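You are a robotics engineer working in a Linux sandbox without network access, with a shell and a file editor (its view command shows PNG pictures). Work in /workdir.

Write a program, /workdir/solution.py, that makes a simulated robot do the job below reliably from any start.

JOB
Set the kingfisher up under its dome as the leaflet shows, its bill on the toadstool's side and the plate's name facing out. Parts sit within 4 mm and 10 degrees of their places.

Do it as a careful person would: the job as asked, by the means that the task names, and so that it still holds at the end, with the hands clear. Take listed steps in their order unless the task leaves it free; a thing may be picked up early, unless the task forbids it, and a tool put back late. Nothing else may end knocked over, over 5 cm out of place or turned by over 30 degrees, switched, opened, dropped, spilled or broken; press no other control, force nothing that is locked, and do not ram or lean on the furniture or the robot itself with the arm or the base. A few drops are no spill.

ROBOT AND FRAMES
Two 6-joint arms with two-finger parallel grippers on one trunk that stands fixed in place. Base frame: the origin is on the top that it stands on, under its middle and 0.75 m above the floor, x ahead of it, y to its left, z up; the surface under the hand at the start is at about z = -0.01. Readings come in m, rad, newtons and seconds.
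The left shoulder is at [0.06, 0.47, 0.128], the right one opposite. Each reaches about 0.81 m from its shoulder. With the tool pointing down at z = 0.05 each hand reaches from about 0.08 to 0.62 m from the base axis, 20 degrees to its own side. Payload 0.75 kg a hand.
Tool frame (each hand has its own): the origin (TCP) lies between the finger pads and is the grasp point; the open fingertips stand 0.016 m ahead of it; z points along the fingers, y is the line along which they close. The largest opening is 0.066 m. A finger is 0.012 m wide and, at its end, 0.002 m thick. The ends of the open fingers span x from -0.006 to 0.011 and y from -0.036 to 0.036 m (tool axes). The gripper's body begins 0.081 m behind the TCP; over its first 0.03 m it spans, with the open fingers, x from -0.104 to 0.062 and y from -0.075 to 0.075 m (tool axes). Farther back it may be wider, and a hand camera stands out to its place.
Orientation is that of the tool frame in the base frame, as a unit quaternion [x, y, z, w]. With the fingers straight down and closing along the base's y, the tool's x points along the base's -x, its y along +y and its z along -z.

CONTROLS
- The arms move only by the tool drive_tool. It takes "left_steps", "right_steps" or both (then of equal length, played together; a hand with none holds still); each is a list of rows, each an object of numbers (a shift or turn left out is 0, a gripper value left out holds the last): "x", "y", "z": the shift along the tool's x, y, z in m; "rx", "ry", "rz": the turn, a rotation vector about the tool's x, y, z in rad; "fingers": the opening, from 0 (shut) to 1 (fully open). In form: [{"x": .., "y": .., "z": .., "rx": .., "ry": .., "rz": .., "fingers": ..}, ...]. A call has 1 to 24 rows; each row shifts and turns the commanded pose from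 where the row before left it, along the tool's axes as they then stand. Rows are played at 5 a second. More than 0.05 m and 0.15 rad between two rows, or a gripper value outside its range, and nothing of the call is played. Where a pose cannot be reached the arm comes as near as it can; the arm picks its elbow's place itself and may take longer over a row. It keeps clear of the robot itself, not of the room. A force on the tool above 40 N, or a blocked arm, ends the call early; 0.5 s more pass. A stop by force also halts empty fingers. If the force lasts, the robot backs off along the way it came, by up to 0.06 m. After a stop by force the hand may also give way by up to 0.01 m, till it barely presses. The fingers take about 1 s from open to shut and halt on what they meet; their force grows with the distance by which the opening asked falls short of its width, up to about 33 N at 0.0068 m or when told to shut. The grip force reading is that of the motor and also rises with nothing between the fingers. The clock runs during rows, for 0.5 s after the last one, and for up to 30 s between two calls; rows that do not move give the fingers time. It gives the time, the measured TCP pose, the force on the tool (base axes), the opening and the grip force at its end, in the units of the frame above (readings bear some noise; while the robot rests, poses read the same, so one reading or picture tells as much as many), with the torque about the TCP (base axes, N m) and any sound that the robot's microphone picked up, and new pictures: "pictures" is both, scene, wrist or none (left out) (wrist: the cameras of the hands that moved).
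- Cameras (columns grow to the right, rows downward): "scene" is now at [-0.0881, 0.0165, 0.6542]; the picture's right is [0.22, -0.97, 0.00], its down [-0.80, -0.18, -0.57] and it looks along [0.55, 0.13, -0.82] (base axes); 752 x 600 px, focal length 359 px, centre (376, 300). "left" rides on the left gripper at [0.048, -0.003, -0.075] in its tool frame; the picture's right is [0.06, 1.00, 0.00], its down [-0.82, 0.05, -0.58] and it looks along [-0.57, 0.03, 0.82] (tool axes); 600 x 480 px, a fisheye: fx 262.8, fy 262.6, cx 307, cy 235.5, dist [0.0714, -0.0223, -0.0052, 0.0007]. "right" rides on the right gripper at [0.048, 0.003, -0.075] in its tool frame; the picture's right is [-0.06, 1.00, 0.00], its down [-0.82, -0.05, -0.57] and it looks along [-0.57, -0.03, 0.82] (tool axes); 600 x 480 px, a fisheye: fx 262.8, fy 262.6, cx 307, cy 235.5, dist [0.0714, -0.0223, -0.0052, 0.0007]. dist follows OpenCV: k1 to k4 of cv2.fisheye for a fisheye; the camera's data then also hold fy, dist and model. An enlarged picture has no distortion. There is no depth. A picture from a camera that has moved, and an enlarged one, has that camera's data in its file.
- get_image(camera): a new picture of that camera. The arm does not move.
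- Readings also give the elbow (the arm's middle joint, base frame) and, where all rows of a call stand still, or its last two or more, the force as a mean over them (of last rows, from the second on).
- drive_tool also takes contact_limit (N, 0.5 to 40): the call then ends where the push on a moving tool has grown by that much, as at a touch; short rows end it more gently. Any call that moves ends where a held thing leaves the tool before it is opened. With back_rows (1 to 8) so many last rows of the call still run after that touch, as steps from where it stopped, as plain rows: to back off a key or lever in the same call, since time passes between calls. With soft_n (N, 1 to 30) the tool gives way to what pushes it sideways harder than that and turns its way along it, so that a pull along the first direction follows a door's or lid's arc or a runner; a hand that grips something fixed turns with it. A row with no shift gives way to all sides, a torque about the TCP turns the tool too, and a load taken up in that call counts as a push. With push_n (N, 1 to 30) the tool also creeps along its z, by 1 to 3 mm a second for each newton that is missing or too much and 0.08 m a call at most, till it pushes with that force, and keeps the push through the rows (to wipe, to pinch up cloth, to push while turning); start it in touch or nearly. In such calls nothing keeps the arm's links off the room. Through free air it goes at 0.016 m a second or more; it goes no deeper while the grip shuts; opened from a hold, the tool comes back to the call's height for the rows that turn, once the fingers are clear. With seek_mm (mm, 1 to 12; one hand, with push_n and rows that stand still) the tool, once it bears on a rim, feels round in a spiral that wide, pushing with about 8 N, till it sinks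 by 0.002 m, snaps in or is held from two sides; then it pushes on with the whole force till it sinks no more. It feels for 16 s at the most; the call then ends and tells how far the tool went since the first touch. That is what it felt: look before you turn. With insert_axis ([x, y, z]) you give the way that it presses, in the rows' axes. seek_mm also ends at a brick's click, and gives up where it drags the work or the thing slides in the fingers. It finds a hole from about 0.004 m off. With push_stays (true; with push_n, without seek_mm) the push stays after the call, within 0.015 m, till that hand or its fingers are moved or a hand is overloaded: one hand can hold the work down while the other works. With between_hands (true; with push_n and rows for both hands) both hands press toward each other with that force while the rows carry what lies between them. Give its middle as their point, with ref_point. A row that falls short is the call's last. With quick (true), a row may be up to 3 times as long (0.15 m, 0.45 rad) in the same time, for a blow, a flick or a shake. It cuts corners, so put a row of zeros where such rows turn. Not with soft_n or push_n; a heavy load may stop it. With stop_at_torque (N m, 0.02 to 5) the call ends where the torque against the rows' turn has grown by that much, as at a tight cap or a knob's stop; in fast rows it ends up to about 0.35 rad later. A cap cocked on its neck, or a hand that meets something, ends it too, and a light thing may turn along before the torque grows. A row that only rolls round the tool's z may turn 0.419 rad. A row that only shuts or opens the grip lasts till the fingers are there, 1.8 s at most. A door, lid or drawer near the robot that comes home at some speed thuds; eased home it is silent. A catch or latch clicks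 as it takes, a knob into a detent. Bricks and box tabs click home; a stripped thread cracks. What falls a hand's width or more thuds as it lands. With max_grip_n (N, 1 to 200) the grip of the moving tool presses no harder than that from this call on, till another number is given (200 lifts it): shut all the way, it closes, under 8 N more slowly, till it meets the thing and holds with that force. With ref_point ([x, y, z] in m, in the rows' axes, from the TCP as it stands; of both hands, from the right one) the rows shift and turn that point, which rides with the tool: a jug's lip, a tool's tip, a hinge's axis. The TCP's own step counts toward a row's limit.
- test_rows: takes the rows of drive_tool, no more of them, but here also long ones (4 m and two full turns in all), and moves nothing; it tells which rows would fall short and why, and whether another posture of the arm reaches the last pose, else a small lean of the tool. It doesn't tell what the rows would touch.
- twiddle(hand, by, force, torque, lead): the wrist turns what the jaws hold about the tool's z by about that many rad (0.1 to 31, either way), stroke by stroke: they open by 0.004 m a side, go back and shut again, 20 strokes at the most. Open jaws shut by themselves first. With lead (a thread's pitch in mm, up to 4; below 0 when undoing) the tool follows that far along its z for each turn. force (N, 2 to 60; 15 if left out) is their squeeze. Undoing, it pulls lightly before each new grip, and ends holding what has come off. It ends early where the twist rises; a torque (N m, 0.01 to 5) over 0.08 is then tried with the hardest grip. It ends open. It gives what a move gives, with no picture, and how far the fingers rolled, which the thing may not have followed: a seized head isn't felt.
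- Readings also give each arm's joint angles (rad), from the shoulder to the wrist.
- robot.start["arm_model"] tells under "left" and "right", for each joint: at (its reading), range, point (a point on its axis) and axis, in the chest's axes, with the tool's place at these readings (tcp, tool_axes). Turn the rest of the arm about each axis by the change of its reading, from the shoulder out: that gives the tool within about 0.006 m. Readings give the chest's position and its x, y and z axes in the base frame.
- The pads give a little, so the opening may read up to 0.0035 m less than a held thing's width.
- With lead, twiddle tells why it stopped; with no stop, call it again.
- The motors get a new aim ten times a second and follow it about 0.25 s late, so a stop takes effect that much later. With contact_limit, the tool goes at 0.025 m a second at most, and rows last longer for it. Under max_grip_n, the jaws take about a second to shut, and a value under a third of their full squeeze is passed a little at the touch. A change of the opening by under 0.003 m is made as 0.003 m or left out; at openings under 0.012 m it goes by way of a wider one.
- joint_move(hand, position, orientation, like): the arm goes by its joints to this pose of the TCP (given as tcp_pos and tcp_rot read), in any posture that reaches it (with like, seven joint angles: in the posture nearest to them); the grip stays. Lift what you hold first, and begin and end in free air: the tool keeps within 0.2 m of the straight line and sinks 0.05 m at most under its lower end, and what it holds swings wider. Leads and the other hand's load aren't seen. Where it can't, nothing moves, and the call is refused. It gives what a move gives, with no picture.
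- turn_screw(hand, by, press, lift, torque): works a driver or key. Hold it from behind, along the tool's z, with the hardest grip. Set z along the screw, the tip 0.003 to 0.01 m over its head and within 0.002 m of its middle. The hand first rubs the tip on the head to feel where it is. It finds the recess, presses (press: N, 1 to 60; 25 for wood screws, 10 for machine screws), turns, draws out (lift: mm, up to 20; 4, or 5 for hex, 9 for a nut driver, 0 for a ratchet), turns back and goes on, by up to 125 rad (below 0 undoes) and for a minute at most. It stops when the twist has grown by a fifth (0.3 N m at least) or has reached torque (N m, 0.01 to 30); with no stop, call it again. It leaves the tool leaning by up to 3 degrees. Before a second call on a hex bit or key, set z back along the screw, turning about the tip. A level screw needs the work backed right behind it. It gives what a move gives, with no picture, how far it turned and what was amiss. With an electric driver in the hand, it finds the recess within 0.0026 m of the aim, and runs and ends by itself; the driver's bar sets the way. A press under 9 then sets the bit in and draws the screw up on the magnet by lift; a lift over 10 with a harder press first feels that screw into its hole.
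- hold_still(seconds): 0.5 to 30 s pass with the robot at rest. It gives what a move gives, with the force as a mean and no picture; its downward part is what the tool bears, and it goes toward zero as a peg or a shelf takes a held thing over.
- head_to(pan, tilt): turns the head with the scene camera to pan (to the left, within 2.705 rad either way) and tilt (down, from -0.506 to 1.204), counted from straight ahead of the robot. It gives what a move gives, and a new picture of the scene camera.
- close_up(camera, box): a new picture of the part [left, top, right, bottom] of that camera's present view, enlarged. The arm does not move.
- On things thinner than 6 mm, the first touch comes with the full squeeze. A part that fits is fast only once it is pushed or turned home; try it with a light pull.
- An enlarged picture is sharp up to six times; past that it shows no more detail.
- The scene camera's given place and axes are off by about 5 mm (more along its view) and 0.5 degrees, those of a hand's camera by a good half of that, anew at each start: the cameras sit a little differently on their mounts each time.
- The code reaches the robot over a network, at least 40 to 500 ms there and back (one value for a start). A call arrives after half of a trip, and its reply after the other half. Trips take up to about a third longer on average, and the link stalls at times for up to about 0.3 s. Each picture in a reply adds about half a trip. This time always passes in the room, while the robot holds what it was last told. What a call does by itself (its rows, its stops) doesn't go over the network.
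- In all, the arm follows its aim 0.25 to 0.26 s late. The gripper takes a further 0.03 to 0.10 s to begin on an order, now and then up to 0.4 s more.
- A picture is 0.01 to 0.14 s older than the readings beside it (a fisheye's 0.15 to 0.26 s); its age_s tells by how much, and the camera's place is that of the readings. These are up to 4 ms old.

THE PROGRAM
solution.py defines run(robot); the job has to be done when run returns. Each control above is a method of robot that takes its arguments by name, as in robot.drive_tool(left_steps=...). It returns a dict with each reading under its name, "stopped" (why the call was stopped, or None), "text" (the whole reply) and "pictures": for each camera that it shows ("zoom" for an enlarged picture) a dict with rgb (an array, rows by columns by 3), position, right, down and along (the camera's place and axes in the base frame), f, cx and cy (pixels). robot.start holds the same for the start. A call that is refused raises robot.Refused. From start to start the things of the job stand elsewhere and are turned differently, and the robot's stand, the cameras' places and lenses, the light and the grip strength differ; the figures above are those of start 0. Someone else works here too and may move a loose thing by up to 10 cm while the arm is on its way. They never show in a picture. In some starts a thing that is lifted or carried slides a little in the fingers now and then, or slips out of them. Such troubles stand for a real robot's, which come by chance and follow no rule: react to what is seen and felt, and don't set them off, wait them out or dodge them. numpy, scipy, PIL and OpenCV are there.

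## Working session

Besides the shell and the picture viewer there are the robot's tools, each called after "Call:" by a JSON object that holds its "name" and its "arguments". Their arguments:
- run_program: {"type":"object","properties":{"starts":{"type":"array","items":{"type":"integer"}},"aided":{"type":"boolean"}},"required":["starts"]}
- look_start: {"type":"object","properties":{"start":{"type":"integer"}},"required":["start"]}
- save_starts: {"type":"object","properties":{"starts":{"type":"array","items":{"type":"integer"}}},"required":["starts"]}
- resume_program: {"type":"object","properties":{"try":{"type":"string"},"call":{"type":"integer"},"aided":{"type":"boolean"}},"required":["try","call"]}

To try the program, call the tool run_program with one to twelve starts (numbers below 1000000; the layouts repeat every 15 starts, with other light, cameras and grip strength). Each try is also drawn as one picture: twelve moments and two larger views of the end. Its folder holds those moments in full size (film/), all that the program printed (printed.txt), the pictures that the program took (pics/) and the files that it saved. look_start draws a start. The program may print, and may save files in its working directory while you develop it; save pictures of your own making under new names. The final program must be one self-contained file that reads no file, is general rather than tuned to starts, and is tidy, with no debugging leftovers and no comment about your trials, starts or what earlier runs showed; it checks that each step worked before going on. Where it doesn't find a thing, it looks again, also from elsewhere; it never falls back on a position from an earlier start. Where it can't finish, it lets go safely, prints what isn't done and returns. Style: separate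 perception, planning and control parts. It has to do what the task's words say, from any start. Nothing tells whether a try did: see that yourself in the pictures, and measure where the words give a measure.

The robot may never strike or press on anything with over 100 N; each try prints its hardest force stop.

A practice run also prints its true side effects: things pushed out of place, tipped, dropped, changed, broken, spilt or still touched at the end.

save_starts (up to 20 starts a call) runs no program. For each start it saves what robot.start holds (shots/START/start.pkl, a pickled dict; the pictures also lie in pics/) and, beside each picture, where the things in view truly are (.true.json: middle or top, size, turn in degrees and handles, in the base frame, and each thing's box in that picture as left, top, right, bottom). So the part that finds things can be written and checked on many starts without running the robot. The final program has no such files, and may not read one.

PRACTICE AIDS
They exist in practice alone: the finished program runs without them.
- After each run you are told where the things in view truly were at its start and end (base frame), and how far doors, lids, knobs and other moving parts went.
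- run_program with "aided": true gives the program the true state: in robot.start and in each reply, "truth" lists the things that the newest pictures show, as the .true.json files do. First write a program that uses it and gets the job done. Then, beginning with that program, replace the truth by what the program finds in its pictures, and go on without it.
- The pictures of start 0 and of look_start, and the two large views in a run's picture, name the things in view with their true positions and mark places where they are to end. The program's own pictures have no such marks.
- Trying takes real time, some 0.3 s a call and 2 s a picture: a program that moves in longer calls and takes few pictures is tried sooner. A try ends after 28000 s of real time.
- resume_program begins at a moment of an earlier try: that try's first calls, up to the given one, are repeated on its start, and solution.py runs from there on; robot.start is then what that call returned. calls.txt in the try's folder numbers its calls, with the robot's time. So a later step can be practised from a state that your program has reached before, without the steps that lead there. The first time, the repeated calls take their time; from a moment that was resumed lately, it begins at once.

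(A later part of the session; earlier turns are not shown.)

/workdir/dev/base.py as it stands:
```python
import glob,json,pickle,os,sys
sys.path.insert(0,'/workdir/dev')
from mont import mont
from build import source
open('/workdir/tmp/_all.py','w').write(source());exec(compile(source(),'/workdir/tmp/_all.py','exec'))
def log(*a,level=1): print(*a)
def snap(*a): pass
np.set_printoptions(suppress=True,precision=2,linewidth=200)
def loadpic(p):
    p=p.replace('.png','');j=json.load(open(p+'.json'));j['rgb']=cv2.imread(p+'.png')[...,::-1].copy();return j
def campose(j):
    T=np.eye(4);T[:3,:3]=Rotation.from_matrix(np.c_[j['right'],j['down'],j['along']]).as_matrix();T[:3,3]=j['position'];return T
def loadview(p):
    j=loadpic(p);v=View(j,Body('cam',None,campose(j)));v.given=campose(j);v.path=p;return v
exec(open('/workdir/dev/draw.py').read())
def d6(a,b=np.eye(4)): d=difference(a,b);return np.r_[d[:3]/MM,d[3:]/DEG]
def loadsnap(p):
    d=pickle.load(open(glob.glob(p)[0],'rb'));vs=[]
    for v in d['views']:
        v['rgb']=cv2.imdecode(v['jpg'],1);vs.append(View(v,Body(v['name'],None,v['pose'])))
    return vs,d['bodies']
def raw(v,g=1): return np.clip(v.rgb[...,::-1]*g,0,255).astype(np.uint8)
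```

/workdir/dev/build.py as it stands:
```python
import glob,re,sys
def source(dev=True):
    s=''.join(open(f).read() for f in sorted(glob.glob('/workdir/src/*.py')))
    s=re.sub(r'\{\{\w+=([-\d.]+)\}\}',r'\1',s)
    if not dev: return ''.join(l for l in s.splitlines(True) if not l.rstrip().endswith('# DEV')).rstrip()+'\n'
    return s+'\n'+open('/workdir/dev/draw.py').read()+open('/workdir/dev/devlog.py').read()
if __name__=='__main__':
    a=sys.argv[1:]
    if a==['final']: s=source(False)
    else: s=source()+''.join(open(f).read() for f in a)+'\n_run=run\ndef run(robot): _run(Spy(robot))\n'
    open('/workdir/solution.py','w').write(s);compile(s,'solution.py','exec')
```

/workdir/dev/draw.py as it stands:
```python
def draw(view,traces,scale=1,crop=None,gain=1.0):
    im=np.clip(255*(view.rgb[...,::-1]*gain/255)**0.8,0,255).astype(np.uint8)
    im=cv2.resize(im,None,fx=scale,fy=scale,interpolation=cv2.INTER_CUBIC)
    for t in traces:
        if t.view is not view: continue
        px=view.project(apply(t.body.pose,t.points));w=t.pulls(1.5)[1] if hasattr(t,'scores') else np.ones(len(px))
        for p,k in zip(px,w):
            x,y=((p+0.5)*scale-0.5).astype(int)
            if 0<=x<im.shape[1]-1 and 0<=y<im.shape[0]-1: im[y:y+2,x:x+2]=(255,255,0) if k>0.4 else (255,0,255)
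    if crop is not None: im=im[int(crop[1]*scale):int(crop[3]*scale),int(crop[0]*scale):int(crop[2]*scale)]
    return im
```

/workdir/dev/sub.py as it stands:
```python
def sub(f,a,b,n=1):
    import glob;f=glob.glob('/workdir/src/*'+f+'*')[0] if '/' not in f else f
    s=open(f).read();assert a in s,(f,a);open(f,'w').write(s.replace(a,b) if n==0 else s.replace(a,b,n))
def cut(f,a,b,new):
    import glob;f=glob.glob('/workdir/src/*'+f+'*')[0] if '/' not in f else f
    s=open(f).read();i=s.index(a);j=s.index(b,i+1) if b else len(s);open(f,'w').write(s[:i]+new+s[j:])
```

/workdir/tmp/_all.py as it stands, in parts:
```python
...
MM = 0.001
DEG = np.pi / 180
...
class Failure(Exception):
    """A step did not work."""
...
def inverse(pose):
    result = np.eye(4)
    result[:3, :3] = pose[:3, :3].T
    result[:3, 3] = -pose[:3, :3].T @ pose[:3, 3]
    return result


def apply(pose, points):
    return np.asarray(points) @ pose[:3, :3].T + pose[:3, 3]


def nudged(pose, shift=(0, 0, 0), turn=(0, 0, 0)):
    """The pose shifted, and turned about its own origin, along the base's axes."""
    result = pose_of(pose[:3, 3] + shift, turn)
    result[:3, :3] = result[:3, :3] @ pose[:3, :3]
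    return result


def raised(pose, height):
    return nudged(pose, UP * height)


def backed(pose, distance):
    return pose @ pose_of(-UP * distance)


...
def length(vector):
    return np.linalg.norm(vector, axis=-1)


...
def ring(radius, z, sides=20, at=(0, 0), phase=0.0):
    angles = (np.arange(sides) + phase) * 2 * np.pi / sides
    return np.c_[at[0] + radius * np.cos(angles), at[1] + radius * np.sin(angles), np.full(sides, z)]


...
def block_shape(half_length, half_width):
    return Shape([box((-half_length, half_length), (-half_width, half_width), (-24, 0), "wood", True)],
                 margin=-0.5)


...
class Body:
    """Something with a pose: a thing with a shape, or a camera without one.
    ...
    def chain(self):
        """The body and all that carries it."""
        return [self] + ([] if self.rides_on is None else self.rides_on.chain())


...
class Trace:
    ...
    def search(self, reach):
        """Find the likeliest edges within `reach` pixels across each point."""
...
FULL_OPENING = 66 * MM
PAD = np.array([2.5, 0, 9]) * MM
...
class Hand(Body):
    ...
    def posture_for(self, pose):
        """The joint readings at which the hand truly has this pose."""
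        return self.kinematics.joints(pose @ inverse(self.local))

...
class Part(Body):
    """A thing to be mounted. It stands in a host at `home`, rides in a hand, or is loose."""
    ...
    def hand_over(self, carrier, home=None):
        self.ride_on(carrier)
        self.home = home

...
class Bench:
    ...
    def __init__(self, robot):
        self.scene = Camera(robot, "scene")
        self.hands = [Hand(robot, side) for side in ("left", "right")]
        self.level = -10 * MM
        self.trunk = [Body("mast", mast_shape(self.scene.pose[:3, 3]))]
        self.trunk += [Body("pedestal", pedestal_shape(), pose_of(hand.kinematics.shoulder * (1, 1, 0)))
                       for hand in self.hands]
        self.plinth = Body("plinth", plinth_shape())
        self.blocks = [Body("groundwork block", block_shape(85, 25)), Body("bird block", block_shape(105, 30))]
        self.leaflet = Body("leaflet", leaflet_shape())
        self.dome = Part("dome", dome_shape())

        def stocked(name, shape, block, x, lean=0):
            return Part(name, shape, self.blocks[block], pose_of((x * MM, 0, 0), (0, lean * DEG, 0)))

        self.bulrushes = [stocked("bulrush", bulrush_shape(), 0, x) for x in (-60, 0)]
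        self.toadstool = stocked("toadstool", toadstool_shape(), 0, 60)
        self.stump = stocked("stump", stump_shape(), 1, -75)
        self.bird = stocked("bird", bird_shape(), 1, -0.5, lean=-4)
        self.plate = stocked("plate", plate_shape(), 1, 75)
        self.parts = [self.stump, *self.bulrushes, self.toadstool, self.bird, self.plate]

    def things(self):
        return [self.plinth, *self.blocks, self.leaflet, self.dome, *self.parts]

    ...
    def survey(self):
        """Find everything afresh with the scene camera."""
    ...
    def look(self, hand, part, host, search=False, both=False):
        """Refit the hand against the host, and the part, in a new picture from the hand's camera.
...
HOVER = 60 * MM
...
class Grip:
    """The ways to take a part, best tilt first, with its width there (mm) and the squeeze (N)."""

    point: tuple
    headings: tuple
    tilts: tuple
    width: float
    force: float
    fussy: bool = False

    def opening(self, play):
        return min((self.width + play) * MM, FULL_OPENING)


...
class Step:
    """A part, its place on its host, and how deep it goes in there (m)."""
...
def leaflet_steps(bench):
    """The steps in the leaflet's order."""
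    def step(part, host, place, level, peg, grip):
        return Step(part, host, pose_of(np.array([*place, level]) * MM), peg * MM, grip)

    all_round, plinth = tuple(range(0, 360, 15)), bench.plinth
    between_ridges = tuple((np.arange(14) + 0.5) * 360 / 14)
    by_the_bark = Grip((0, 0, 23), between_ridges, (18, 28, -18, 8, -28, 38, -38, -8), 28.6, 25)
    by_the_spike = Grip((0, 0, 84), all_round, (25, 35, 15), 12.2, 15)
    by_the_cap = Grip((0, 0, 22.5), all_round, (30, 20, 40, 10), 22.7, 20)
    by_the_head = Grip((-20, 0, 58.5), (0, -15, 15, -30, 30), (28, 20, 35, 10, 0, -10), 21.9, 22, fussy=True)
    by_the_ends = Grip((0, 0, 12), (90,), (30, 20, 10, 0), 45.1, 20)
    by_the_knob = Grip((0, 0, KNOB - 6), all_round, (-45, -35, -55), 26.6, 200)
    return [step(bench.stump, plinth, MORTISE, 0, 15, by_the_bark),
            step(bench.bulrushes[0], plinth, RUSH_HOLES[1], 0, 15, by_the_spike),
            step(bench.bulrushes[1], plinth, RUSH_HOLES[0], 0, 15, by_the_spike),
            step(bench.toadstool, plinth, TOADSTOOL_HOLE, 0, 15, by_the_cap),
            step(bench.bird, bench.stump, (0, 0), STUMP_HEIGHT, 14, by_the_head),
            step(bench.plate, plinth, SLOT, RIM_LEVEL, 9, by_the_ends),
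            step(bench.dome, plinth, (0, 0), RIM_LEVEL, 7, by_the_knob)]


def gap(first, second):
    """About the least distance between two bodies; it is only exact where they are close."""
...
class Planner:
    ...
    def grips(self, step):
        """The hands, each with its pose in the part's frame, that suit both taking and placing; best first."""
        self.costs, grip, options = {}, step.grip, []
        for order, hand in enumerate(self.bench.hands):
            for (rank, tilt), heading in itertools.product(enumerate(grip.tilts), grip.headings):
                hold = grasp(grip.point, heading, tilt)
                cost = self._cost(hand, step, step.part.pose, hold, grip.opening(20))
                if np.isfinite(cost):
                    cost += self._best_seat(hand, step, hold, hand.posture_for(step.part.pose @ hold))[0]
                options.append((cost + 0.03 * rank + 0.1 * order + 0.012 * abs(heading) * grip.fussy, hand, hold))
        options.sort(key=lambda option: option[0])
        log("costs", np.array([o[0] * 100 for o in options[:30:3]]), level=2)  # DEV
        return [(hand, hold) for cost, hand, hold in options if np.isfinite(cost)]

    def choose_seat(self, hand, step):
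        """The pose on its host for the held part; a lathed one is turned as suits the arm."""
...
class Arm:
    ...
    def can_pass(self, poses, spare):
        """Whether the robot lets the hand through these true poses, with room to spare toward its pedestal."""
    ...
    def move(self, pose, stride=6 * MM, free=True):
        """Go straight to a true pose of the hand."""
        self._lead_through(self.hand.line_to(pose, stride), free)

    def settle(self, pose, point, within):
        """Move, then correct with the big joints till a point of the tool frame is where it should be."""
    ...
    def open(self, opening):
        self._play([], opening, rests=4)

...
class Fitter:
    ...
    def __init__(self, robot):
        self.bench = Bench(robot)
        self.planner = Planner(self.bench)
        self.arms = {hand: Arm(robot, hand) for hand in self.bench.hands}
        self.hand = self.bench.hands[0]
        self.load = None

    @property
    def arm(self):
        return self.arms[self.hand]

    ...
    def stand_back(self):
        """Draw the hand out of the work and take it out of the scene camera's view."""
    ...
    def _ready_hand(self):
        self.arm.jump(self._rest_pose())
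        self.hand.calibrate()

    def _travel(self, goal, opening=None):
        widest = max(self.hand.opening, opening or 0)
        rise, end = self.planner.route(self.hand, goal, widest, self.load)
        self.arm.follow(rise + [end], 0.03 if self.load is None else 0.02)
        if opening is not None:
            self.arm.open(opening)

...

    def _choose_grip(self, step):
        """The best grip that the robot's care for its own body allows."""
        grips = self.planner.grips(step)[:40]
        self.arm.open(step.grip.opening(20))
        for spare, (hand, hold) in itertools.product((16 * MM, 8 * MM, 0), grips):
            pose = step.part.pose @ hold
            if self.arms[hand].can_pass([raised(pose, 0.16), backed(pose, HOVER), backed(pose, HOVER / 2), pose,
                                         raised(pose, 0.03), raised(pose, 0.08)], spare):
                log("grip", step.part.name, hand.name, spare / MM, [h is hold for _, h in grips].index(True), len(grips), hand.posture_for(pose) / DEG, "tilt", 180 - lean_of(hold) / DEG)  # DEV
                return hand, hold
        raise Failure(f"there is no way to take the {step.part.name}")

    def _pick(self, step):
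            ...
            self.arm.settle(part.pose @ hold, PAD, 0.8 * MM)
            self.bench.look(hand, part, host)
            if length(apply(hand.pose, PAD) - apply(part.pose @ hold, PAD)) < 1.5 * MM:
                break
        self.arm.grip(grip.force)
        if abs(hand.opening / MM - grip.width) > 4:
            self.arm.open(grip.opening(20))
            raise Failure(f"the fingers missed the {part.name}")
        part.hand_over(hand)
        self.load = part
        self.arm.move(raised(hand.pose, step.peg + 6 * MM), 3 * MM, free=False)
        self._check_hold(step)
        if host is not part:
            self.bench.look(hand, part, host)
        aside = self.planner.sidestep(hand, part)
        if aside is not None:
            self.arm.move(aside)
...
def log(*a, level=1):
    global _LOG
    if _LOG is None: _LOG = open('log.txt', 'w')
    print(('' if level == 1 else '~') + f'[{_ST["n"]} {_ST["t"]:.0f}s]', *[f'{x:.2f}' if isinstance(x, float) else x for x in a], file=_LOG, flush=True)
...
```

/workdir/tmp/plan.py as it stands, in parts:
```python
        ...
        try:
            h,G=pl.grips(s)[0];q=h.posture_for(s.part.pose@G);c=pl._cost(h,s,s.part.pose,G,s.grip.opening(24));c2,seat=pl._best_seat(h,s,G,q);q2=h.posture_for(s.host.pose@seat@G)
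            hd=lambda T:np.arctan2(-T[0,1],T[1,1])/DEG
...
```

```bash
cd /workdir && python3 - <<'EOF'
import sys;sys.path.insert(0,'dev')
from sub import *
sub('55_','''    fussy: bool = False
''','')
sub('55_',' + 0.012 * abs(heading) * grip.fussy','')
sub('55_','(0, -15, 15, -30, 30), (28, 20, 35, 10, 0, -10), 21.9, 22, fussy=True)','(0,), (20, 28, 10, 0, -10), 21.9, 22)')
sub('55_','''                if np.isfinite(cost):
                    cost +=''','''                if np.isfinite(cost) and step.host is not None:
                    cost +=''')
sub('55_','''        return [(hand, hold) for cost, hand, hold in options if np.isfinite(cost)]

''','''        return [option for option in options if np.isfinite(option[0])]

    def making_room(self, part, hand):
        """A step that slides a part's block a little away from the arm's pedestal, held at its far end."""
        block, foot = part.rides_on, hand.kinematics.shoulder
        others = [thing for thing in self.bench.things() if block not in thing.chain()]

        def merit(shift):
            room = min(gap(Body(block.name, block.shape, nudged(block.pose, shift)), other) for other in others)
            return min(room, 10 * MM), length(part.pose[:3, 3] + shift - foot)

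        half_length, half_width, _ = block.shape.corners.max(0) / MM
        far_end = -np.sign(apply(inverse(block.pose), foot)[0]) * (half_length - 16)
        grip = Grip((far_end, 0, -5), (0, 180), (20, 10, -20, 30), 2 * half_width, 25)
        return Step(block, None, nudged(block.pose, max(ring(28 * MM, 0, 24), key=merit)), 0, grip)

''')
sub('55_','"""The hands, each with its pose in the part\'s frame, that suit both taking and placing; best first."""','"""The grips that suit both taking and placing, best first: cost, hand and its pose in the part\'s frame."""')
sub('45_','[Body("groundwork block", block_shape(85, 25)), Body("bird block", block_shape(105, 30))]','[Part("groundwork block", block_shape(85, 25)), Part("bird block", block_shape(105, 30))]')
sub('70_','''        self.load = None

    @property''','''        self.load = None
        self.slidable = list(self.bench.blocks)

    @property''')
cut('70_','    def _choose_grip','        part.hand_over(hand)','''    def _choose_grip(self, step, spare, worst=np.inf):
        """The best hand and hold that the robot's care for its own body allows, if there is one."""
        for cost, hand, hold in self.planner.grips(step)[:30]:
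            pose = step.part.pose @ hold
            poses = [raised(pose, 0.16), backed(pose, HOVER), backed(pose, HOVER / 2), pose, raised(pose, 0.03),
                     raised(pose, 0.08)]
            if cost < worst and self.arms[hand].can_pass(poses, spare):
                log("grip", step.part.name.replace(" ", "_"), hand.name, spare / MM, cost, hand.posture_for(pose) / DEG, "tilt", np.arctan2(-hold[2, 0], -hold[2, 2]) / DEG)  # DEV
                return hand, hold
        return None

    def _make_room(self, part):
        """Slide the block of a part that stands too close to the arm's own foot."""
        step = self.planner.making_room(part, self.hand)
        choice = self._choose_grip(step, 12 * MM)
        if choice is not None:
            self._take(step, *choice)
            self.slidable.remove(step.part)
            self.arm.move(step.seat @ inverse(step.part.pose) @ self.hand.pose, 3 * MM, free=False)
            step.part.pose = step.seat
            self.arm.open(FULL_OPENING)
            self.stand_back()
            self.bench.survey()

    def _take(self, step, hand, hold):
        """Bring the fingers round a part under the eye of the hand's camera, and shut them."""
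        part, grip, host = step.part, step.grip, step.part.rides_on or step.part
        if hand is not self.hand:
            self.stand_back()
            self.hand = hand
            self._ready_hand()
        self._travel(backed(part.pose @ hold, HOVER), grip.opening(20))
        self.bench.look(hand, part, host, search=True)
        self.arm.move(backed(part.pose @ hold, HOVER - 10 * MM), 15 * MM)
        self.arm.move(backed(part.pose @ hold, 28 * MM))
        self.bench.look(hand, part, host)
        self.arm.settle(backed(part.pose @ hold, 22 * MM), PAD, 1.5 * MM)
        for _ in range(3):
            self.arm.settle(part.pose @ hold, PAD, 0.8 * MM)
            self.bench.look(hand, part, host)
            miss = length(apply(hand.pose, PAD) - apply(part.pose @ hold, PAD))
            if miss < 1.5 * MM:
                break
        if miss > 4 * MM:
            raise Failure(f"the fingers do not get round the {part.name}")
        self.arm.grip(grip.force)
        if abs(hand.opening / MM - grip.width) > 4:
            self.arm.open(grip.opening(20))
            raise Failure(f"the fingers missed the {part.name}")

    def _pick(self, step):
        part, host = step.part, step.part.rides_on or step.part
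        self.arm.open(step.grip.opening(20))
        choice = self._choose_grip(step, 12 * MM, worst=0.5)
        if choice is None and host in self.slidable:
            self._make_room(part)
            self.arm.open(step.grip.opening(20))
        choice = choice or self._choose_grip(step, 12 * MM) or self._choose_grip(step, 0)
        if choice is None:
            raise Failure(f"there is no way to take the {part.name}")
        self._take(step, *choice)
        hand = self.hand
''')
EOF
sed -i 's/h,G=pl.grips(s)\[0\]/_,h,G=pl.grips(s)[0]/' tmp/plan.py; sed -i 's/w\[1\]\[:4\]/w[1][:6]/' dev/sm; python3 dev/build.py
```

```text
(no output)
```

Call:
{"name": "run_program", "arguments": {"starts": [6,8,11,12,13,14,15,16]}}

```text
start 6: the program ran to its end; ended at 493 s after 357 calls; force stops 0; side effects: none; picture: runs/021_start6/film.png
truly, at the start (base frame, m): stump middle [0.195, 0.449, 0.023], turned -87.0 degrees; bulrush middle [0.361, 0.374, 0.058], turned -55.0 degrees; bulrush middle [0.396, 0.324, 0.058], turned -55.0 degrees; toadstool middle [0.43, 0.275, 0.024], turned -55.0 degrees; wired kingfisher middle [0.198, 0.39, 0.042], turned -87.0 degrees; kingfisher plate middle [0.202, 0.299, 0.019], turned -87.0 degrees; knobbed dome middle [0.212, -0.064, 0.085], turned -93.0 degrees; groundwork block middle [0.396, 0.324, 0.003], turned -55.0 degrees; bird block middle [0.199, 0.374, 0.003], turned -87.0 degrees; mossy plinth middle [0.318, 0.11, 0.006], turned -92.0 degrees
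truly, at the end (base frame, m): stump middle [0.318, 0.104, 0.029], turned -93.0 degrees; bulrush middle [0.353, 0.083, 0.064], turned -92.0 degrees; bulrush middle [0.355, 0.131, 0.064], turned -79.0 degrees; toadstool middle [0.28, 0.131, 0.03], turned -94.0 degrees; wired kingfisher middle [0.318, 0.12, 0.08], turned -93.0 degrees; kingfisher plate middle [0.24, 0.113, 0.018], turned -92.0 degrees; knobbed dome middle [0.319, 0.11, 0.108], turned -79.0 degrees; bird block middle [0.223, 0.368, 0.003], turned -87.0 degrees; groundwork block middle [0.395, 0.324, 0.003], turned -55.0 degrees
Not done: []

start 8: the program ran to its end; ended at 518 s after 326 calls; force stops 0; side effects: none; picture: runs/021_start8/film.png
truly, at the start (base frame, m): stump middle [0.17, 0.377, 0.024], turned -134.0 degrees; bulrush middle [0.458, 0.217, 0.059], turned -153.0 degrees; bulrush middle [0.404, 0.19, 0.059], turned -153.0 degrees; toadstool middle [0.351, 0.163, 0.025], turned -153.0 degrees; wired kingfisher middle [0.13, 0.334, 0.044], turned -134.0 degrees; kingfisher plate middle [0.067, 0.269, 0.02], turned -134.0 degrees; knobbed dome middle [0.101, -0.131, 0.086], turned -142.0 degrees; groundwork block middle [0.404, 0.19, 0.004], turned -153.0 degrees; bird block middle [0.119, 0.323, 0.004], turned -134.0 degrees; kingfisher leaflet middle [0.477, -0.065, 0.124], turned -130.0 degrees
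truly, at the end (base frame, m): stump middle [0.169, 0.086, 0.03], turned -128.0 degrees; bulrush middle [0.185, 0.048, 0.065], turned 157.0 degrees; bulrush middle [0.215, 0.085, 0.065], turned -172.0 degrees; toadstool middle [0.156, 0.13, 0.031], turned 172.0 degrees; wired kingfisher middle [0.179, 0.098, 0.082], turned -128.0 degrees; kingfisher plate middle [0.113, 0.14, 0.019], turned -129.0 degrees; knobbed dome middle [0.174, 0.089, 0.109], turned -119.0 degrees; bird block middle [0.14, 0.311, 0.004], turned -133.0 degrees; kingfisher leaflet middle [0.477, -0.065, 0.124], turned -130.0 degrees; groundwork block middle [0.404, 0.19, 0.004], turned -153.0 degrees
Not done: []

start 11: the program ran to its end; ended at 473 s after 326 calls; force stops 0; side effects: none; picture: runs/021_start11/film.png
truly, at the start (base frame, m): stump middle [0.206, 0.464, 0.025], turned -82.0 degrees; bulrush middle [0.336, 0.422, 0.06], turned -87.0 degrees; bulrush middle [0.339, 0.363, 0.06], turned -87.0 degrees; toadstool middle [0.342, 0.303, 0.026], turned -87.0 degrees; wired kingfisher middle [0.213, 0.405, 0.045], turned -82.0 degrees; kingfisher plate middle [0.225, 0.315, 0.021], turned -82.0 degrees; knobbed dome middle [0.284, -0.04, 0.087], turned -81.0 degrees; groundwork block middle [0.339, 0.363, 0.005], turned -87.0 degrees; bird block middle [0.215, 0.39, 0.005], turned -82.0 degrees; kingfisher leaflet middle [0.593, 0.25, 0.125], turned -79.0 degrees; mossy plinth middle [0.284, 0.156, 0.008], turned -84.0 degrees
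truly, at the end (base frame, m): stump middle [0.283, 0.149, 0.031], turned -84.0 degrees; bulrush middle [0.321, 0.133, 0.066], turned -127.0 degrees; bulrush middle [0.316, 0.18, 0.066], turned -112.0 degrees; toadstool middle [0.243, 0.171, 0.032], turned -94.0 degrees; wired kingfisher middle [0.282, 0.165, 0.083], turned -84.0 degrees; kingfisher plate middle [0.205, 0.146, 0.02], turned -84.0 degrees; knobbed dome middle [0.284, 0.155, 0.11], turned -72.0 degrees; bird block middle [0.241, 0.395, 0.005], turned -82.0 degrees; groundwork block middle [0.339, 0.361, 0.005], turned -87.0 degrees; kingfisher leaflet middle [0.593, 0.25, 0.125], turned -79.0 degrees; mossy plinth middle [0.283, 0.155, 0.008], turned -84.0 degrees
Not done: []

start 12: the program ran to its end; ended at 569 s after 471 calls; force stops 0; side effects: none; picture: runs/021_start12/film.png
truly, at the start (base frame, m): stump middle [0.135, 0.273, 0.027], turned -90.0 degrees; bulrush middle [0.306, 0.347, 0.062], turned -81.0 degrees; bulrush middle [0.316, 0.288, 0.062], turned -81.0 degrees; toadstool middle [0.325, 0.228, 0.028], turned -81.0 degrees; wired kingfisher middle [0.135, 0.213, 0.047], turned -90.0 degrees; kingfisher plate middle [0.135, 0.123, 0.023], turned -90.0 degrees; knobbed dome middle [0.251, -0.141, 0.089], turned -75.0 degrees; groundwork block middle [0.316, 0.288, 0.007], turned -81.0 degrees; kingfisher leaflet middle [0.542, 0.185, 0.128], turned -97.0 degrees; bird block middle [0.135, 0.198, 0.007], turned -90.0 degrees; mossy plinth middle [0.302, 0.078, 0.01], turned -85.0 degrees
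truly, at the end (base frame, m): stump middle [0.302, 0.071, 0.033], turned -85.0 degrees; bulrush middle [0.34, 0.055, 0.068], turned -116.0 degrees; bulrush middle [0.336, 0.102, 0.068], turned -102.0 degrees; toadstool middle [0.263, 0.095, 0.034], turned -101.0 degrees; wired kingfisher middle [0.301, 0.087, 0.085], turned -85.0 degrees; kingfisher plate middle [0.224, 0.072, 0.022], turned -86.0 degrees; knobbed dome middle [0.303, 0.078, 0.112], turned -55.0 degrees; groundwork block middle [0.315, 0.288, 0.007], turned -81.0 degrees
Not done: []

start 13: the program ran to its end; ended at 519 s after 378 calls; force stops 0; side effects: none; picture: runs/021_start13/film.png
truly, at the start (base frame, m): stump middle [0.139, 0.291, 0.028], turned -103.0 degrees; bulrush middle [0.319, 0.295, 0.062], turned -53.0 degrees; bulrush middle [0.355, 0.247, 0.062], turned -53.0 degrees; toadstool middle [0.392, 0.199, 0.029], turned -53.0 degrees; wired kingfisher middle [0.126, 0.234, 0.047], turned -103.0 degrees; kingfisher plate middle [0.106, 0.145, 0.024], turned -103.0 degrees; knobbed dome middle [0.236, -0.162, 0.09], turned -79.0 degrees; groundwork block middle [0.355, 0.247, 0.007], turned -53.0 degrees; bird block middle [0.122, 0.218, 0.007], turned -103.0 degrees
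truly, at the end (base frame, m): stump middle [0.316, 0.025, 0.034], turned -88.0 degrees; bulrush middle [0.353, 0.006, 0.068], turned -68.0 degrees; bulrush middle [0.35, 0.055, 0.068], turned -70.0 degrees; toadstool middle [0.277, 0.05, 0.035], turned -73.0 degrees; wired kingfisher middle [0.316, 0.041, 0.085], turned -88.0 degrees; kingfisher plate middle [0.237, 0.028, 0.023], turned -88.0 degrees; knobbed dome middle [0.316, 0.032, 0.113], turned -77.0 degrees; groundwork block middle [0.356, 0.247, 0.007], turned -53.0 degrees
Not done: []

start 14: the program ran to its end; ended at 479 s after 365 calls; force stops 0; side effects: none; picture: runs/021_start14/film.png
truly, at the start (base frame, m): stump middle [0.219, 0.452, 0.028], turned -76.0 degrees; bulrush middle [0.464, 0.429, 0.063], turned -127.0 degrees; bulrush middle [0.428, 0.381, 0.063], turned -127.0 degrees; toadstool middle [0.393, 0.333, 0.029], turned -127.0 degrees; wired kingfisher middle [0.233, 0.395, 0.047], turned -76.0 degrees; kingfisher plate middle [0.255, 0.307, 0.024], turned -76.0 degrees; knobbed dome middle [0.28, -0.055, 0.09], turned -86.0 degrees; groundwork block middle [0.428, 0.381, 0.008], turned -127.0 degrees; bird block middle [0.237, 0.379, 0.008], turned -76.0 degrees; kingfisher leaflet middle [0.633, 0.239, 0.128], turned -88.0 degrees; mossy plinth middle [0.333, 0.145, 0.011], turned -91.0 degrees
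truly, at the end (base frame, m): stump middle [0.333, 0.14, 0.034], turned -91.0 degrees; bulrush middle [0.369, 0.119, 0.069], turned -166.0 degrees; bulrush middle [0.37, 0.167, 0.069], turned -151.0 degrees; toadstool middle [0.296, 0.166, 0.035], turned -167.0 degrees; wired kingfisher middle [0.334, 0.155, 0.085], turned -91.0 degrees; kingfisher plate middle [0.255, 0.147, 0.023], turned -91.0 degrees; knobbed dome middle [0.334, 0.144, 0.113], turned -72.0 degrees; bird block middle [0.26, 0.365, 0.008], turned -76.0 degrees; groundwork block middle [0.429, 0.38, 0.008], turned -128.0 degrees
Not done: []

start 15: the program ran to its end; ended at 511 s after 304 calls; force stops 0; side effects: none; picture: runs/021_start15/film.png
truly, at the start (base frame, m): stump middle [0.17, 0.345, 0.031], turned -101.0 degrees; bulrush middle [0.326, 0.369, 0.066], turned -109.0 degrees; bulrush middle [0.306, 0.312, 0.066], turned -109.0 degrees; toadstool middle [0.287, 0.255, 0.032], turned -109.0 degrees; wired kingfisher middle [0.159, 0.287, 0.051], turned -101.0 degrees; kingfisher plate middle [0.142, 0.197, 0.027], turned -101.0 degrees; knobbed dome middle [0.246, -0.123, 0.093], turned -120.0 degrees; groundwork block middle [0.306, 0.312, 0.011], turned -109.0 degrees; bird block middle [0.156, 0.271, 0.011], turned -101.0 degrees; mossy plinth middle [0.335, 0.099, 0.014], turned -94.0 degrees; kingfisher leaflet middle [0.595, 0.097, 0.131], turned -84.0 degrees
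truly, at the end (base frame, m): stump middle [0.335, 0.093, 0.037], turned -93.0 degrees; bulrush middle [0.369, 0.071, 0.072], turned -138.0 degrees; bulrush middle [0.372, 0.119, 0.072], turned -124.0 degrees; toadstool middle [0.298, 0.122, 0.038], turned -124.0 degrees; wired kingfisher middle [0.335, 0.109, 0.089], turned -93.0 degrees; kingfisher plate middle [0.257, 0.104, 0.026], turned -94.0 degrees; knobbed dome middle [0.336, 0.099, 0.116], turned -109.0 degrees; groundwork block middle [0.308, 0.312, 0.011], turned -109.0 degrees; bird block middle [0.157, 0.273, 0.011], turned -101.0 degrees
Not done: []

start 16: the program ran to its end; ended at 555 s after 367 calls; force stops 0; side effects: none; picture: runs/021_start16/film.png
truly, at the start (base frame, m): stump middle [0.248, 0.455, 0.027], turned -90.0 degrees; bulrush middle [0.367, 0.389, 0.061], turned -94.0 degrees; bulrush middle [0.363, 0.329, 0.061], turned -94.0 degrees; toadstool middle [0.36, 0.269, 0.028], turned -94.0 degrees; wired kingfisher middle [0.248, 0.395, 0.046], turned -90.0 degrees; kingfisher plate middle [0.248, 0.305, 0.023], turned -90.0 degrees; knobbed dome middle [0.272, -0.092, 0.089], turned -129.0 degrees; bird block middle [0.248, 0.38, 0.006], turned -90.0 degrees; groundwork block middle [0.363, 0.329, 0.006], turned -94.0 degrees; kingfisher leaflet middle [0.617, 0.22, 0.127], turned -111.0 degrees; mossy plinth middle [0.333, 0.118, 0.009], turned -92.0 degrees
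truly, at the end (base frame, m): stump middle [0.333, 0.111, 0.033], turned -92.0 degrees; bulrush middle [0.368, 0.09, 0.067], turned -123.0 degrees; bulrush middle [0.37, 0.138, 0.067], turned -123.0 degrees; toadstool middle [0.296, 0.139, 0.034], turned -107.0 degrees; wired kingfisher middle [0.334, 0.127, 0.084], turned -92.0 degrees; kingfisher plate middle [0.255, 0.121, 0.022], turned -92.0 degrees; knobbed dome middle [0.333, 0.117, 0.112], turned -116.0 degrees; bird block middle [0.247, 0.379, 0.006], turned -90.0 degrees; groundwork block middle [0.363, 0.329, 0.006], turned -94.0 degrees
Not done: []
```

```bash
cd /workdir && dev/sm 021
```

```text
== 021_start11
 | 13 bird_b l12 #0.46 t20  | 37 stump l12 #0.14 t28 lvvv+ | 73 bulrus l12 #0.01 t25 llvvv+ | 121 bulrus l12 #0.01 t25 llvv+ | 160 toadst l12 #0.11 t20 lvvvv+ | 200 bird l12 #0.16 t0 lvvv+ | 244 plate l12 #0.14 t10 llvv+ | 279 dome l12 #0.11 t-45 lvvv+
== 021_start12
 | 9 stump l12 #0.07 t18 lvvlvvlvvlvvllvvlvv <113:the stump does not go in> <121:the stump cannot be placed as it is held>lvvlvvvvv+ | 164 bulrus l12 #0.02 t25 llllvv+ | 214 bulrus l12 #0.01 t25 lvvv+ | 255 toadst l12 #0.12 t20 lvvvv+ | 296 bird l12 #0.14 t10 lvlllvvv+ | 362 plate l12 #0.16 t20 llvvv+ | 400 dome l12 #0.28 t-55 lvllvv+
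== 021_start13
 | 9 stump l12 #0.08 t18 lvvv+ | 48 bulrus l12 #0.02 t25 llvlvvv+ | 109 bulrus l12 #0.01 t25 lvvvv+ | 141 toadst l12 #0.10 t20 llvvv+ | 186 bird l12 #0.19 t20 lvvvvv+ | 234 plate l12 #0.16 t20  <249:stopped in row 5 (left hand): the held thing left the tool; the > | 260 plate l12 #0.17 t10 lllvv+ | 302 dome l12 #0.43 t-55 lvlvllvvv+
== 021_start14
 | 9 stump l12 #0.27 t-18 llvvlvvv+ | 65 bulrus l12 #0.01 t25 lvvv+ | 103 bulrus l12 #0.02 t25 lvv+ | 136 toadst l12 #0.10 t20 llvvv+ | 177 bird_b l12 #0.49 t10  | 201 bird l12 #0.29 t0 lvvv+ | 245 plate l12 #0.13 t10 llvvvllvv+ | 322 dome l12 #0.16 t-45 lvv+
== 021_start15
 | 10 stump l12 #0.15 t8 lvv+ | 40 bulrus l12 #0.01 t25 lvvv+ | 70 bulrus l12 #0.01 t25 lvvv+ | 102 toadst l12 #0.10 t20 llvvvv+ | 150 bird l12 #0.27 t0 llvllvv+ | 215 plate l12 #0.14 t30 llvv+ | 257 dome l12 #0.24 t-55 lvv+
== 021_start16
 | 9 stump l12 #0.09 t18 lvvv+ | 47 bulrus l12 #0.01 t25 lvvv+ | 82 bulrus l12 #0.01 t25 llvvvvvv+ | 127 toadst l12 #0.11 t20 lvvllvvlvvlvvvv+ | 201 bird l12 #0.32 t0 lvvv+ | 246 plate l12 #0.14 t10 llvvlvvlvlvvv+ | 324 dome l12 #0.15 t-45 lvv+
== 021_start6
 | 9 bird_b l12 #0.46 t20  | 33 stump l12 #0.32 t-18 llvvv+ | 73 bulrus l12 #0.01 t25 llvvv+ | 114 bulrus l12 #0.01 t25 lvvv+ | 151 toadst l12 #0.09 t20 lvvlvvllvvv+ | 218 bird l12 #0.63 t-10 lvvv+ | 262 plate l12 #0.14 t10 lvlvvv+ | 304 dome l12 #0.12 t-45 llvv+
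== 021_start8
 | 12 bird_b l12 #0.46 t20  | 34 stump l12 #0.15 t28 lvvv+ | 69 bulrus l12 #0.03 t25 llvvv+ | 112 bulrus l12 #0.01 t25 lvv+ | 144 toadst l12 #0.10 t20 lvvvvv+ | 185 bird l12 #0.17 t0 lvvv+ | 228 plate l12 #0.15 t10 lvv+ | 258 dome l12 #0.28 t-45 lvv+
```

```bash
cd /workdir && cp solution.py tmp/good_021.py; W=200 dev/lg 021_start13 240 275 | grep -v "leaflet\|test_rows\|dome\|groundw" | cut -c1-150; cat > dev/ins <<'EOF'
#!/usr/bin/env python3
import sys,re
on=False;o=''
for l in open(f'/workdir/runs/{sys.argv[1]}/log.txt'):
    if l[0]=='~' or '] ' not in l: continue
    c=l[1:].split()[0];t=re.sub(r'\s+',' ',l.split('] ',1)[1].strip()).replace('[ ','[').replace(' ]',']')
    t=re.sub(r'\.(?=\D)','',t)
    if t.startswith('grip'): on=t.split()[1]==sys.argv[2]
    if not on: continue
    if ' sup ' in t: g=re.findall(r'\[([^\]]*)\]',t);rot=' '.join(g[1].split()[3:]);fz=g[-1].split()[2]
    if t.startswith('line 2.5'): o+=f'\n{c} L{t[10:]}({rot})'
    if t.startswith('lower'): o+=f' v{t[t.index("["):]}({rot}){fz}N'
print(o[1:])
EOF
chmod +x dev/ins; dev/ins 021_start12 stump; dev/ins 021_start16 toadstool; dev/ins 021_start16 plate;  dev/ins 021_start6 toadstool
```

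```text
240 plate sup [87 84] [75 -0.1 0.5 1.4 -0.3 -0.2] held [-2.5 -7.9 39.5] [-9.2 5 16.3 -1.4 -0.4 0.6] 65.50 [-1 0 4]
245 plate sup [86 84] [75 -0.1 0.4 1.7 -0.3 -0.3] held [-0.5 0.2 12.3] [-9.4 5.5 16.2 -1.4 -0.5 0.7] 65.50 [-1 -8 -4]
248 plate sup [86 84] [74.3 -0.1 3.5 2.5 0.9 0.7] held [-0.1 -0.3 23.7] [-9.2 2.1 16.4 -1.5 -0.4 0.7] 45.10 [0 -1 -6]
249 REPLY drive_tool {'stopped': 'stopped in row 5 (left hand): the held thing left the tool; the commanded pose is now the measured one', 'stopped in
249 FAILURE the arm was stopped: stopped in row 5 (left hand): the held thing left the tool; the commanded pose is now the measured one
255 plinth [324.9 24.4 17.9 0.3 -0.2 -88.1] [('plinth', 0.85), ('stump', 0.78), ('bulrush', 0.7), ('bulrush', 0.68), ('toadstool', 0.74), ('bird', 0.6
257 bird block [131 217.6 10.9 -0.4 -0.5 76.1] [('bird block', 0.89)]
260 grip plate left 12.00 0.17 [-92.5 14.2 112.3 15.8 52 -90.3] tilt 10.00
264 plate sup [83] [0 0 0 0 -0 0] held [7 -23.6 83.2] [4.6 -2.3 8.5 -2.3 -4.2 -0.7] 65.20 [-0 -0 4]
267 plate sup [79] [0 0 0 0 -0 0] held [-1.8 -1.2 42.3] [0.8 -1.2 6.1 -2.7 -3.4 -1.1] 65.20 [0 -0 4]
271 plate sup [75] [0 0 0 0 -0 0] held [0.2 0.4 14.9] [-0.1 -0.9 3.7 -3.2 -3.2 -1.2] 65.20 [-0 -0 4]
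273 plate sup [80] [0 0 0 0 -0 0] held [-0.4 1.4 9.3] [-1.6 0.2 6.3 -2.6 -3.2 -0.8] 65.20 [1 -7 -2]
41 L[-0.4 -0.6 19](-0.1 -1.2 -0.6) v[0.7 -0.7 13.1](-0 -0.6 -1)7N v[0.7 -0.7 13.2](0.1 -0 -0.8)8N
57 L[0 0 17.9](-0.4 -0.5 -1.3) v[0.7 0.9 13.3](0.1 0.6 -0.7)12N v[0.7 0.8 13.2](0 0.7 -0.8)8N
69 L[0.1 -0.4 17](0.3 -0.1 -1.3) v[0.8 -0.8 13.4](0.4 0.1 -1.8)6N v[0.7 -0.8 13.4](0.4 0.3 -1.9)8N
80 L[0.5 -0.4 16.8](0.8 -0.4 -2) v[0.9 -0.9 13.5](0.6 0.1 -2.1)7N v[0.8 -0.8 13.5](0.6 0.3 -1.9)9N
90 L[0.9 0.4 18.1](0.6 0.1 -0.9)
94 L[0.1 -0.2 17.8](0.3 -0 -0.6) v[0.3 -0.5 12.9](0.3 1.2 -0.6)13N v[0.2 -0.4 12.8](0.2 1.3 -0.6)10N
106 L[-0.1 -0.8 17.2](-0.5 0.8 -0.7) v[-0.3 -1.4 13.9](-0.4 1.3 -0.9)6N v[-0.5 -0.6 13.1](-0.2 1.2 -0.6)5N
137 L[0.1 -0.8 16.6](0.1 -1 -0.7) v[0.5 -0.5 12.9](0.5 -0.4 -0.9)9N v[0.4 -0.4 12.8](0.4 -0.3 -0.8)8N
149 L[-0.3 -0.7 17.8](0.6 -0.9 -0.8) v[-0.6 -1.3 13.7](0.2 -0.5 -1.1)5N v[-0.1 -0.4 12.7](0.5 -0.5 -1.1)5N v[-0.6 -0.2 10.5](0.3 -0.4 -1)5N v[-0.1 -0.2 4.4](0.4 -0.3 -1.1)4N v[0 -0.1 0](0.4 0.1 -1.2)5N
153 L[-0 -0 17.2](0.6 -0.8 -14.7) v[0.3 0.7 13.3](0.5 -0.6 -14.6)6N v[-0 0.3 13.6](-0.5 0.8 -14.6)8N
163 L[0.5 0.9 16.8](-0.5 1.1 -14.6)
166 L[-0.5 -0.6 17.3](-0.9 1 -14.6) v[0.2 0 13.8](-1.3 1.5 -14.1)7N v[-0 -0.2 13.6](-2.6 3.1 -14)7N
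176 L[0.5 0.5 16.1](-0.3 0.6 -14.5) v[0.2 0.2 13.4](-0.2 0.2 -14.7)7N v[0 0.1 13.4](-1.2 1.8 -14.7)8N
188 L[0.2 -0.1 16.9](-0 0.1 -15.1) v[-0.3 -0 11.6](0.1 -0.7 -15.3)4N v[-0.3 0.1 9](0.1 -0.7 -15)5N v[-0.7 -0.5 1.4](-0 -0.5 -15.3)4N v[-0.6 -0.1 1](0 -0.6 -15.6)6N
271 L[-1.3 -0.3 11.6](0.6 -0.8 -0.9)
279 L[-0.4 0.2 10.7](0.4 -0.5 -1) v[1.8 0.3 6.7](0.3 -0.5 0.1)7N v[1.9 0.7 6.1](0.1 -0.4 0.2)8N
289 L[-0.3 0.1 12.5](0.6 -0.4 -1) v[1.7 0.3 6.8](0.3 -0.9 -0.3)10N v[2.1 0.6 6.3](0.2 -1.1 -0.4)10N
302 L[-0.6 -0.4 11.8](-0.1 0.1 0.1) v[-0.6 -0.3 8](-2.1 0.6 0.3)8N
313 L[0.3 0.5 11.5](-1.6 0.5 0.4) v[-0.6 1.5 4.1](-1.7 0.4 0.6)4N v[0.1 1.3 1.6](-1.7 0.5 1)8N v[0 1.5 1.2](-1.7 0.4 0.8)7N
176 L[-0.2 -0.3 16.3](0.1 -0.2 -0.4) v[1 0.4 13.4](-0.4 0.4 -0.6)8N v[0.7 0.1 13.6](-1.7 1.9 -0.6)8N
188 L[-0 -0.2 16.9](-0.1 -0.3 -0) v[1 -0.2 12.9](-1.6 2 -0.4)8N v[0.8 -0.3 13](-3.3 4 -0.6)8N
199 L[0.4 -1.5 18.2](0.1 -0 -0.3)
207 L[-0.4 -0.5 17](0.1 0 -0.6) v[-0.1 -0.5 11](-1.3 1.5 -0.7)4N v[0.3 -0.3 2.4](-1.9 1.6 -0.9)5N v[0.1 0.1 -0.2](-2.2 2.3 -1.3)6N
```

```bash
cd /workdir && W=200 dev/lg 021_start12 0 8 | cut -c1-170;  W=200 dev/lg 021_start12 113 132 | grep -v "test_rows" | cut -c1-170; ls runs/021_start12/snap | grep "^01[12]" | grep jpg | tr '\n' ' '
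```

```text
2 fingers [(0.83), (0.83)] [46.7 -3.4 -74.4]
4 plinth [304.7 75.6 17.3 -0.3 0.3 -85] [('plinth', 0.87)]
5 groundwork block [319.2 285.9 10.1 0.1 0.1 -81] [('groundwork block', 0.89), ('bulrush', 0.85), ('bulrush', 0.85), ('toadstool', 0.6)]
6 bird block [138.1 195.8 11.4 0 -0 -90] [('bird block', 0.89), ('stump', 0.75), ('bird', 0.75), ('plate', 0.81)]
6 leaflet [454.2 195.3 -15.5 0 -0.1 -97.5]
7 dome 0.85 [254.4 -143.1 -13.5 -0.2 -0.2 0]
113 stump sup [83 82 84 77] [6.5 -1.4 21.7 -0.5 0.6 -0.9] held [-0.2 0 22.5] [5 3.7 10.1 0.3 2.1 -0.3] 28.50 [1 -1 -5]
113 FAILURE the stump does not go in
118 plinth [304.6 75.6 17.4 -0.3 0.3 -85] [('plinth', 0.86)]
119 groundwork block [319.2 285.9 10 0.1 0.1 -81] [('groundwork block', 0.89), ('bulrush', 0.86), ('bulrush', 0.85), ('toadstool', 0.63)]
120 bird block [138.5 196 11.4 -0 0 -90.2] [('bird block', 0.89), ('bird', 0.76), ('plate', 0.82)]
120 leaflet [454.1 195.3 -15.4 0 -0 -97.5]
121 dome 0.73 [276.9 70.9 -12.2 0.2 -0.1 0]
121 seat stump inf [-52.1 29.3 90.7 -22.7 45.9 60.9]
121 FAILURE the stump cannot be placed as it is held
125 plinth [304.6 75.6 17.4 -0.3 0.3 -85.1] [('plinth', 0.86)]
126 groundwork block [319.2 285.9 10 0.1 0.1 -81] [('groundwork block', 0.89), ('bulrush', 0.85), ('bulrush', 0.85), ('toadstool', 0.6)]
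127 bird block [138.5 196 11.3 0 -0 -90.2] [('bird block', 0.89), ('bird', 0.76), ('plate', 0.8)]
127 leaflet [454.2 195.3 -15.5 0 -0 -97.5]
128 dome 0.85 [254.3 -143.1 -13.2 -0.2 -0.1 -0]
128 seat stump 0.07 [-52 29.3 90.7 -22.7 45.9 61]
131 stump sup [86 80] [6.9 1.5 46.5 0.7 0.3 0.2] held [-0.5 0.1 22.6] [4.8 3.9 10 0.1 2.4 -0.4] 28.50 [-4 6 0]
0110_stump.jpg 0113_stump.jpg 0118_plinth.jpg 0119_groundwork_block.jpg 0120_bird_block.jpg 0121_dome.jpg 0121_whole.jpg 0125_plinth.jpg 0126_groundwork_block.jpg 0127_bird_block.jpg 0128_dome.jpg 0128_whole.jpg 
```

```bash
cd /workdir && cat > dev/slides <<'EOF'
#!/usr/bin/env python3
import sys,re,glob,numpy as np
for f in sorted(sum((glob.glob(f'/workdir/runs/{a}*/log.txt') for a in sys.argv[1:]),[])):
    prev=None;o='';ph=None;mx=0;mr=0
    for l in open(f):
        if ' sup ' not in l: continue
        c=l[1:].split()[0];t=l.split('] ',1)[1];g=[np.array(x.split(),float) for x in re.findall(r'\[([^\]]*)\]',t)];n=t.split(' sup')[0];op=float(re.search(r'\] ([\d.]+) \[',t)[1])
        W=dict(stump=28.6,bulrush=12,toadstool=22.7,bird=22,plate=45,dome=27).get(n,0);held=op<W+4
        if prev and prev[0]==n and held and np.linalg.norm(g[2]-prev[1])>3: o+=f' {c}:{n}{(g[2]-prev[1]).round(1)}{"H" if prev[2] else "P"}z{g[1][2]:.0f}'
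        prev=(n,g[2],held)
        if ph is not None: mx=max(mx,np.linalg.norm((g[3]-ph)[:3]));mr=max(mr,np.linalg.norm((g[3]-ph)[3:]))
        ph=g[3]
    print(f.split('/')[-2],f'jump {mx:.0f}mm {mr:.0f}deg',re.sub(' +',' ',o))
EOF
chmod +x dev/slides; dev/slides 014 015 017 021
```

```text
015_start1 jump 12mm 2deg 
015_start2 jump 6mm 3deg  111:toadstool[-0.6 -2.7 2. ]Pz16 113:toadstool[ 0.7 3.3 -4. ]Hz42 369:plate[-3.7 0.6 -0.4]Pz27
015_start3 jump 15mm 7deg  49:stump[ 0.2 -0.4 -3.1]Hz13 51:stump[ 0.7 -0.4 -3.2]Hz13 159:toadstool[ 0.1 -5.4 5.7]Pz14 177:toadstool[-0.2 2.3 -3.8]Hz12 179:toadstool[ 0. 2.7 -3.6]Hz14
015_start4 jump 2mm 1deg 
017_start10 jump 21mm 6deg  141:toadstool[ 2.8 -2.2 1.8]Pz17 143:toadstool[-1.7 1.6 -2.9]Hz50
017_start2 jump 11mm 3deg  142:toadstool[-1.8 -3. 1.5]Pz18 144:toadstool[ 1.5 5. -2. ]Hz40
017_start4 jump 18mm 5deg  78:stump[0.4 0.2 6.8]Hz79 279:dome[-1.4 1.6 5.2]Pz121
017_start5 jump 15mm 4deg  133:toadstool[ 0.3 -5.6 4.6]Pz16 142:toadstool[ 0.8 5.4 -6.3]Hz24 215:plate[-1.3 -4.1 4.6]Pz10 217:plate[ 0.5 2.7 -3.4]Hz73
017_start6 jump 0mm 0deg 
017_start7 jump 19mm 4deg 
017_start8 jump 17mm 5deg  147:toadstool[ 1. -4.4 5.8]Pz14 154:toadstool[-0.1 5.1 -6.2]Hz24
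017_start9 jump 16mm 4deg  144:toadstool[-2.7 2.2 -4.2]Hz22
021_start11 jump 20mm 10deg  191:toadstool[-0.2 -3.8 4.5]Hz5 195:toadstool[ 0.6 3.1 -3.4]Hz4
021_start12 jump 18mm 4deg  272:toadstool[-0.8 -2.9 4. ]Pz18 274:toadstool[ 0.8 3.2 -3.8]Hz54
021_start13 jump 16mm 4deg  154:toadstool[-2.6 -1.1 1.5]Pz17 156:toadstool[ 2.9 0.9 -3.5]Hz49 248:plate[ 0.4 -0.5 11.4]Pz4
021_start14 jump 12mm 7deg  154:toadstool[ 2.6 -1.3 2.1]Pz18 156:toadstool[-1.7 1.6 -2.7]Hz45 295:plate[ 0.1 -5.6 7.8]Hz-14 298:plate[ 0.1 6.2 -8.6]Hz-1
021_start15 jump 8mm 4deg 
021_start16 jump 17mm 2deg 
021_start6 jump 14mm 4deg  167:toadstool[-1.6 -1.5 3.4]Pz18 169:toadstool[ 2.1 2.2 -3.6]Hz58
021_start8 jump 23mm 7deg  161:toadstool[ 1.2 -4.5 4.9]Pz16 163:toadstool[-0.2 5.1 -5.9]Hz62
```

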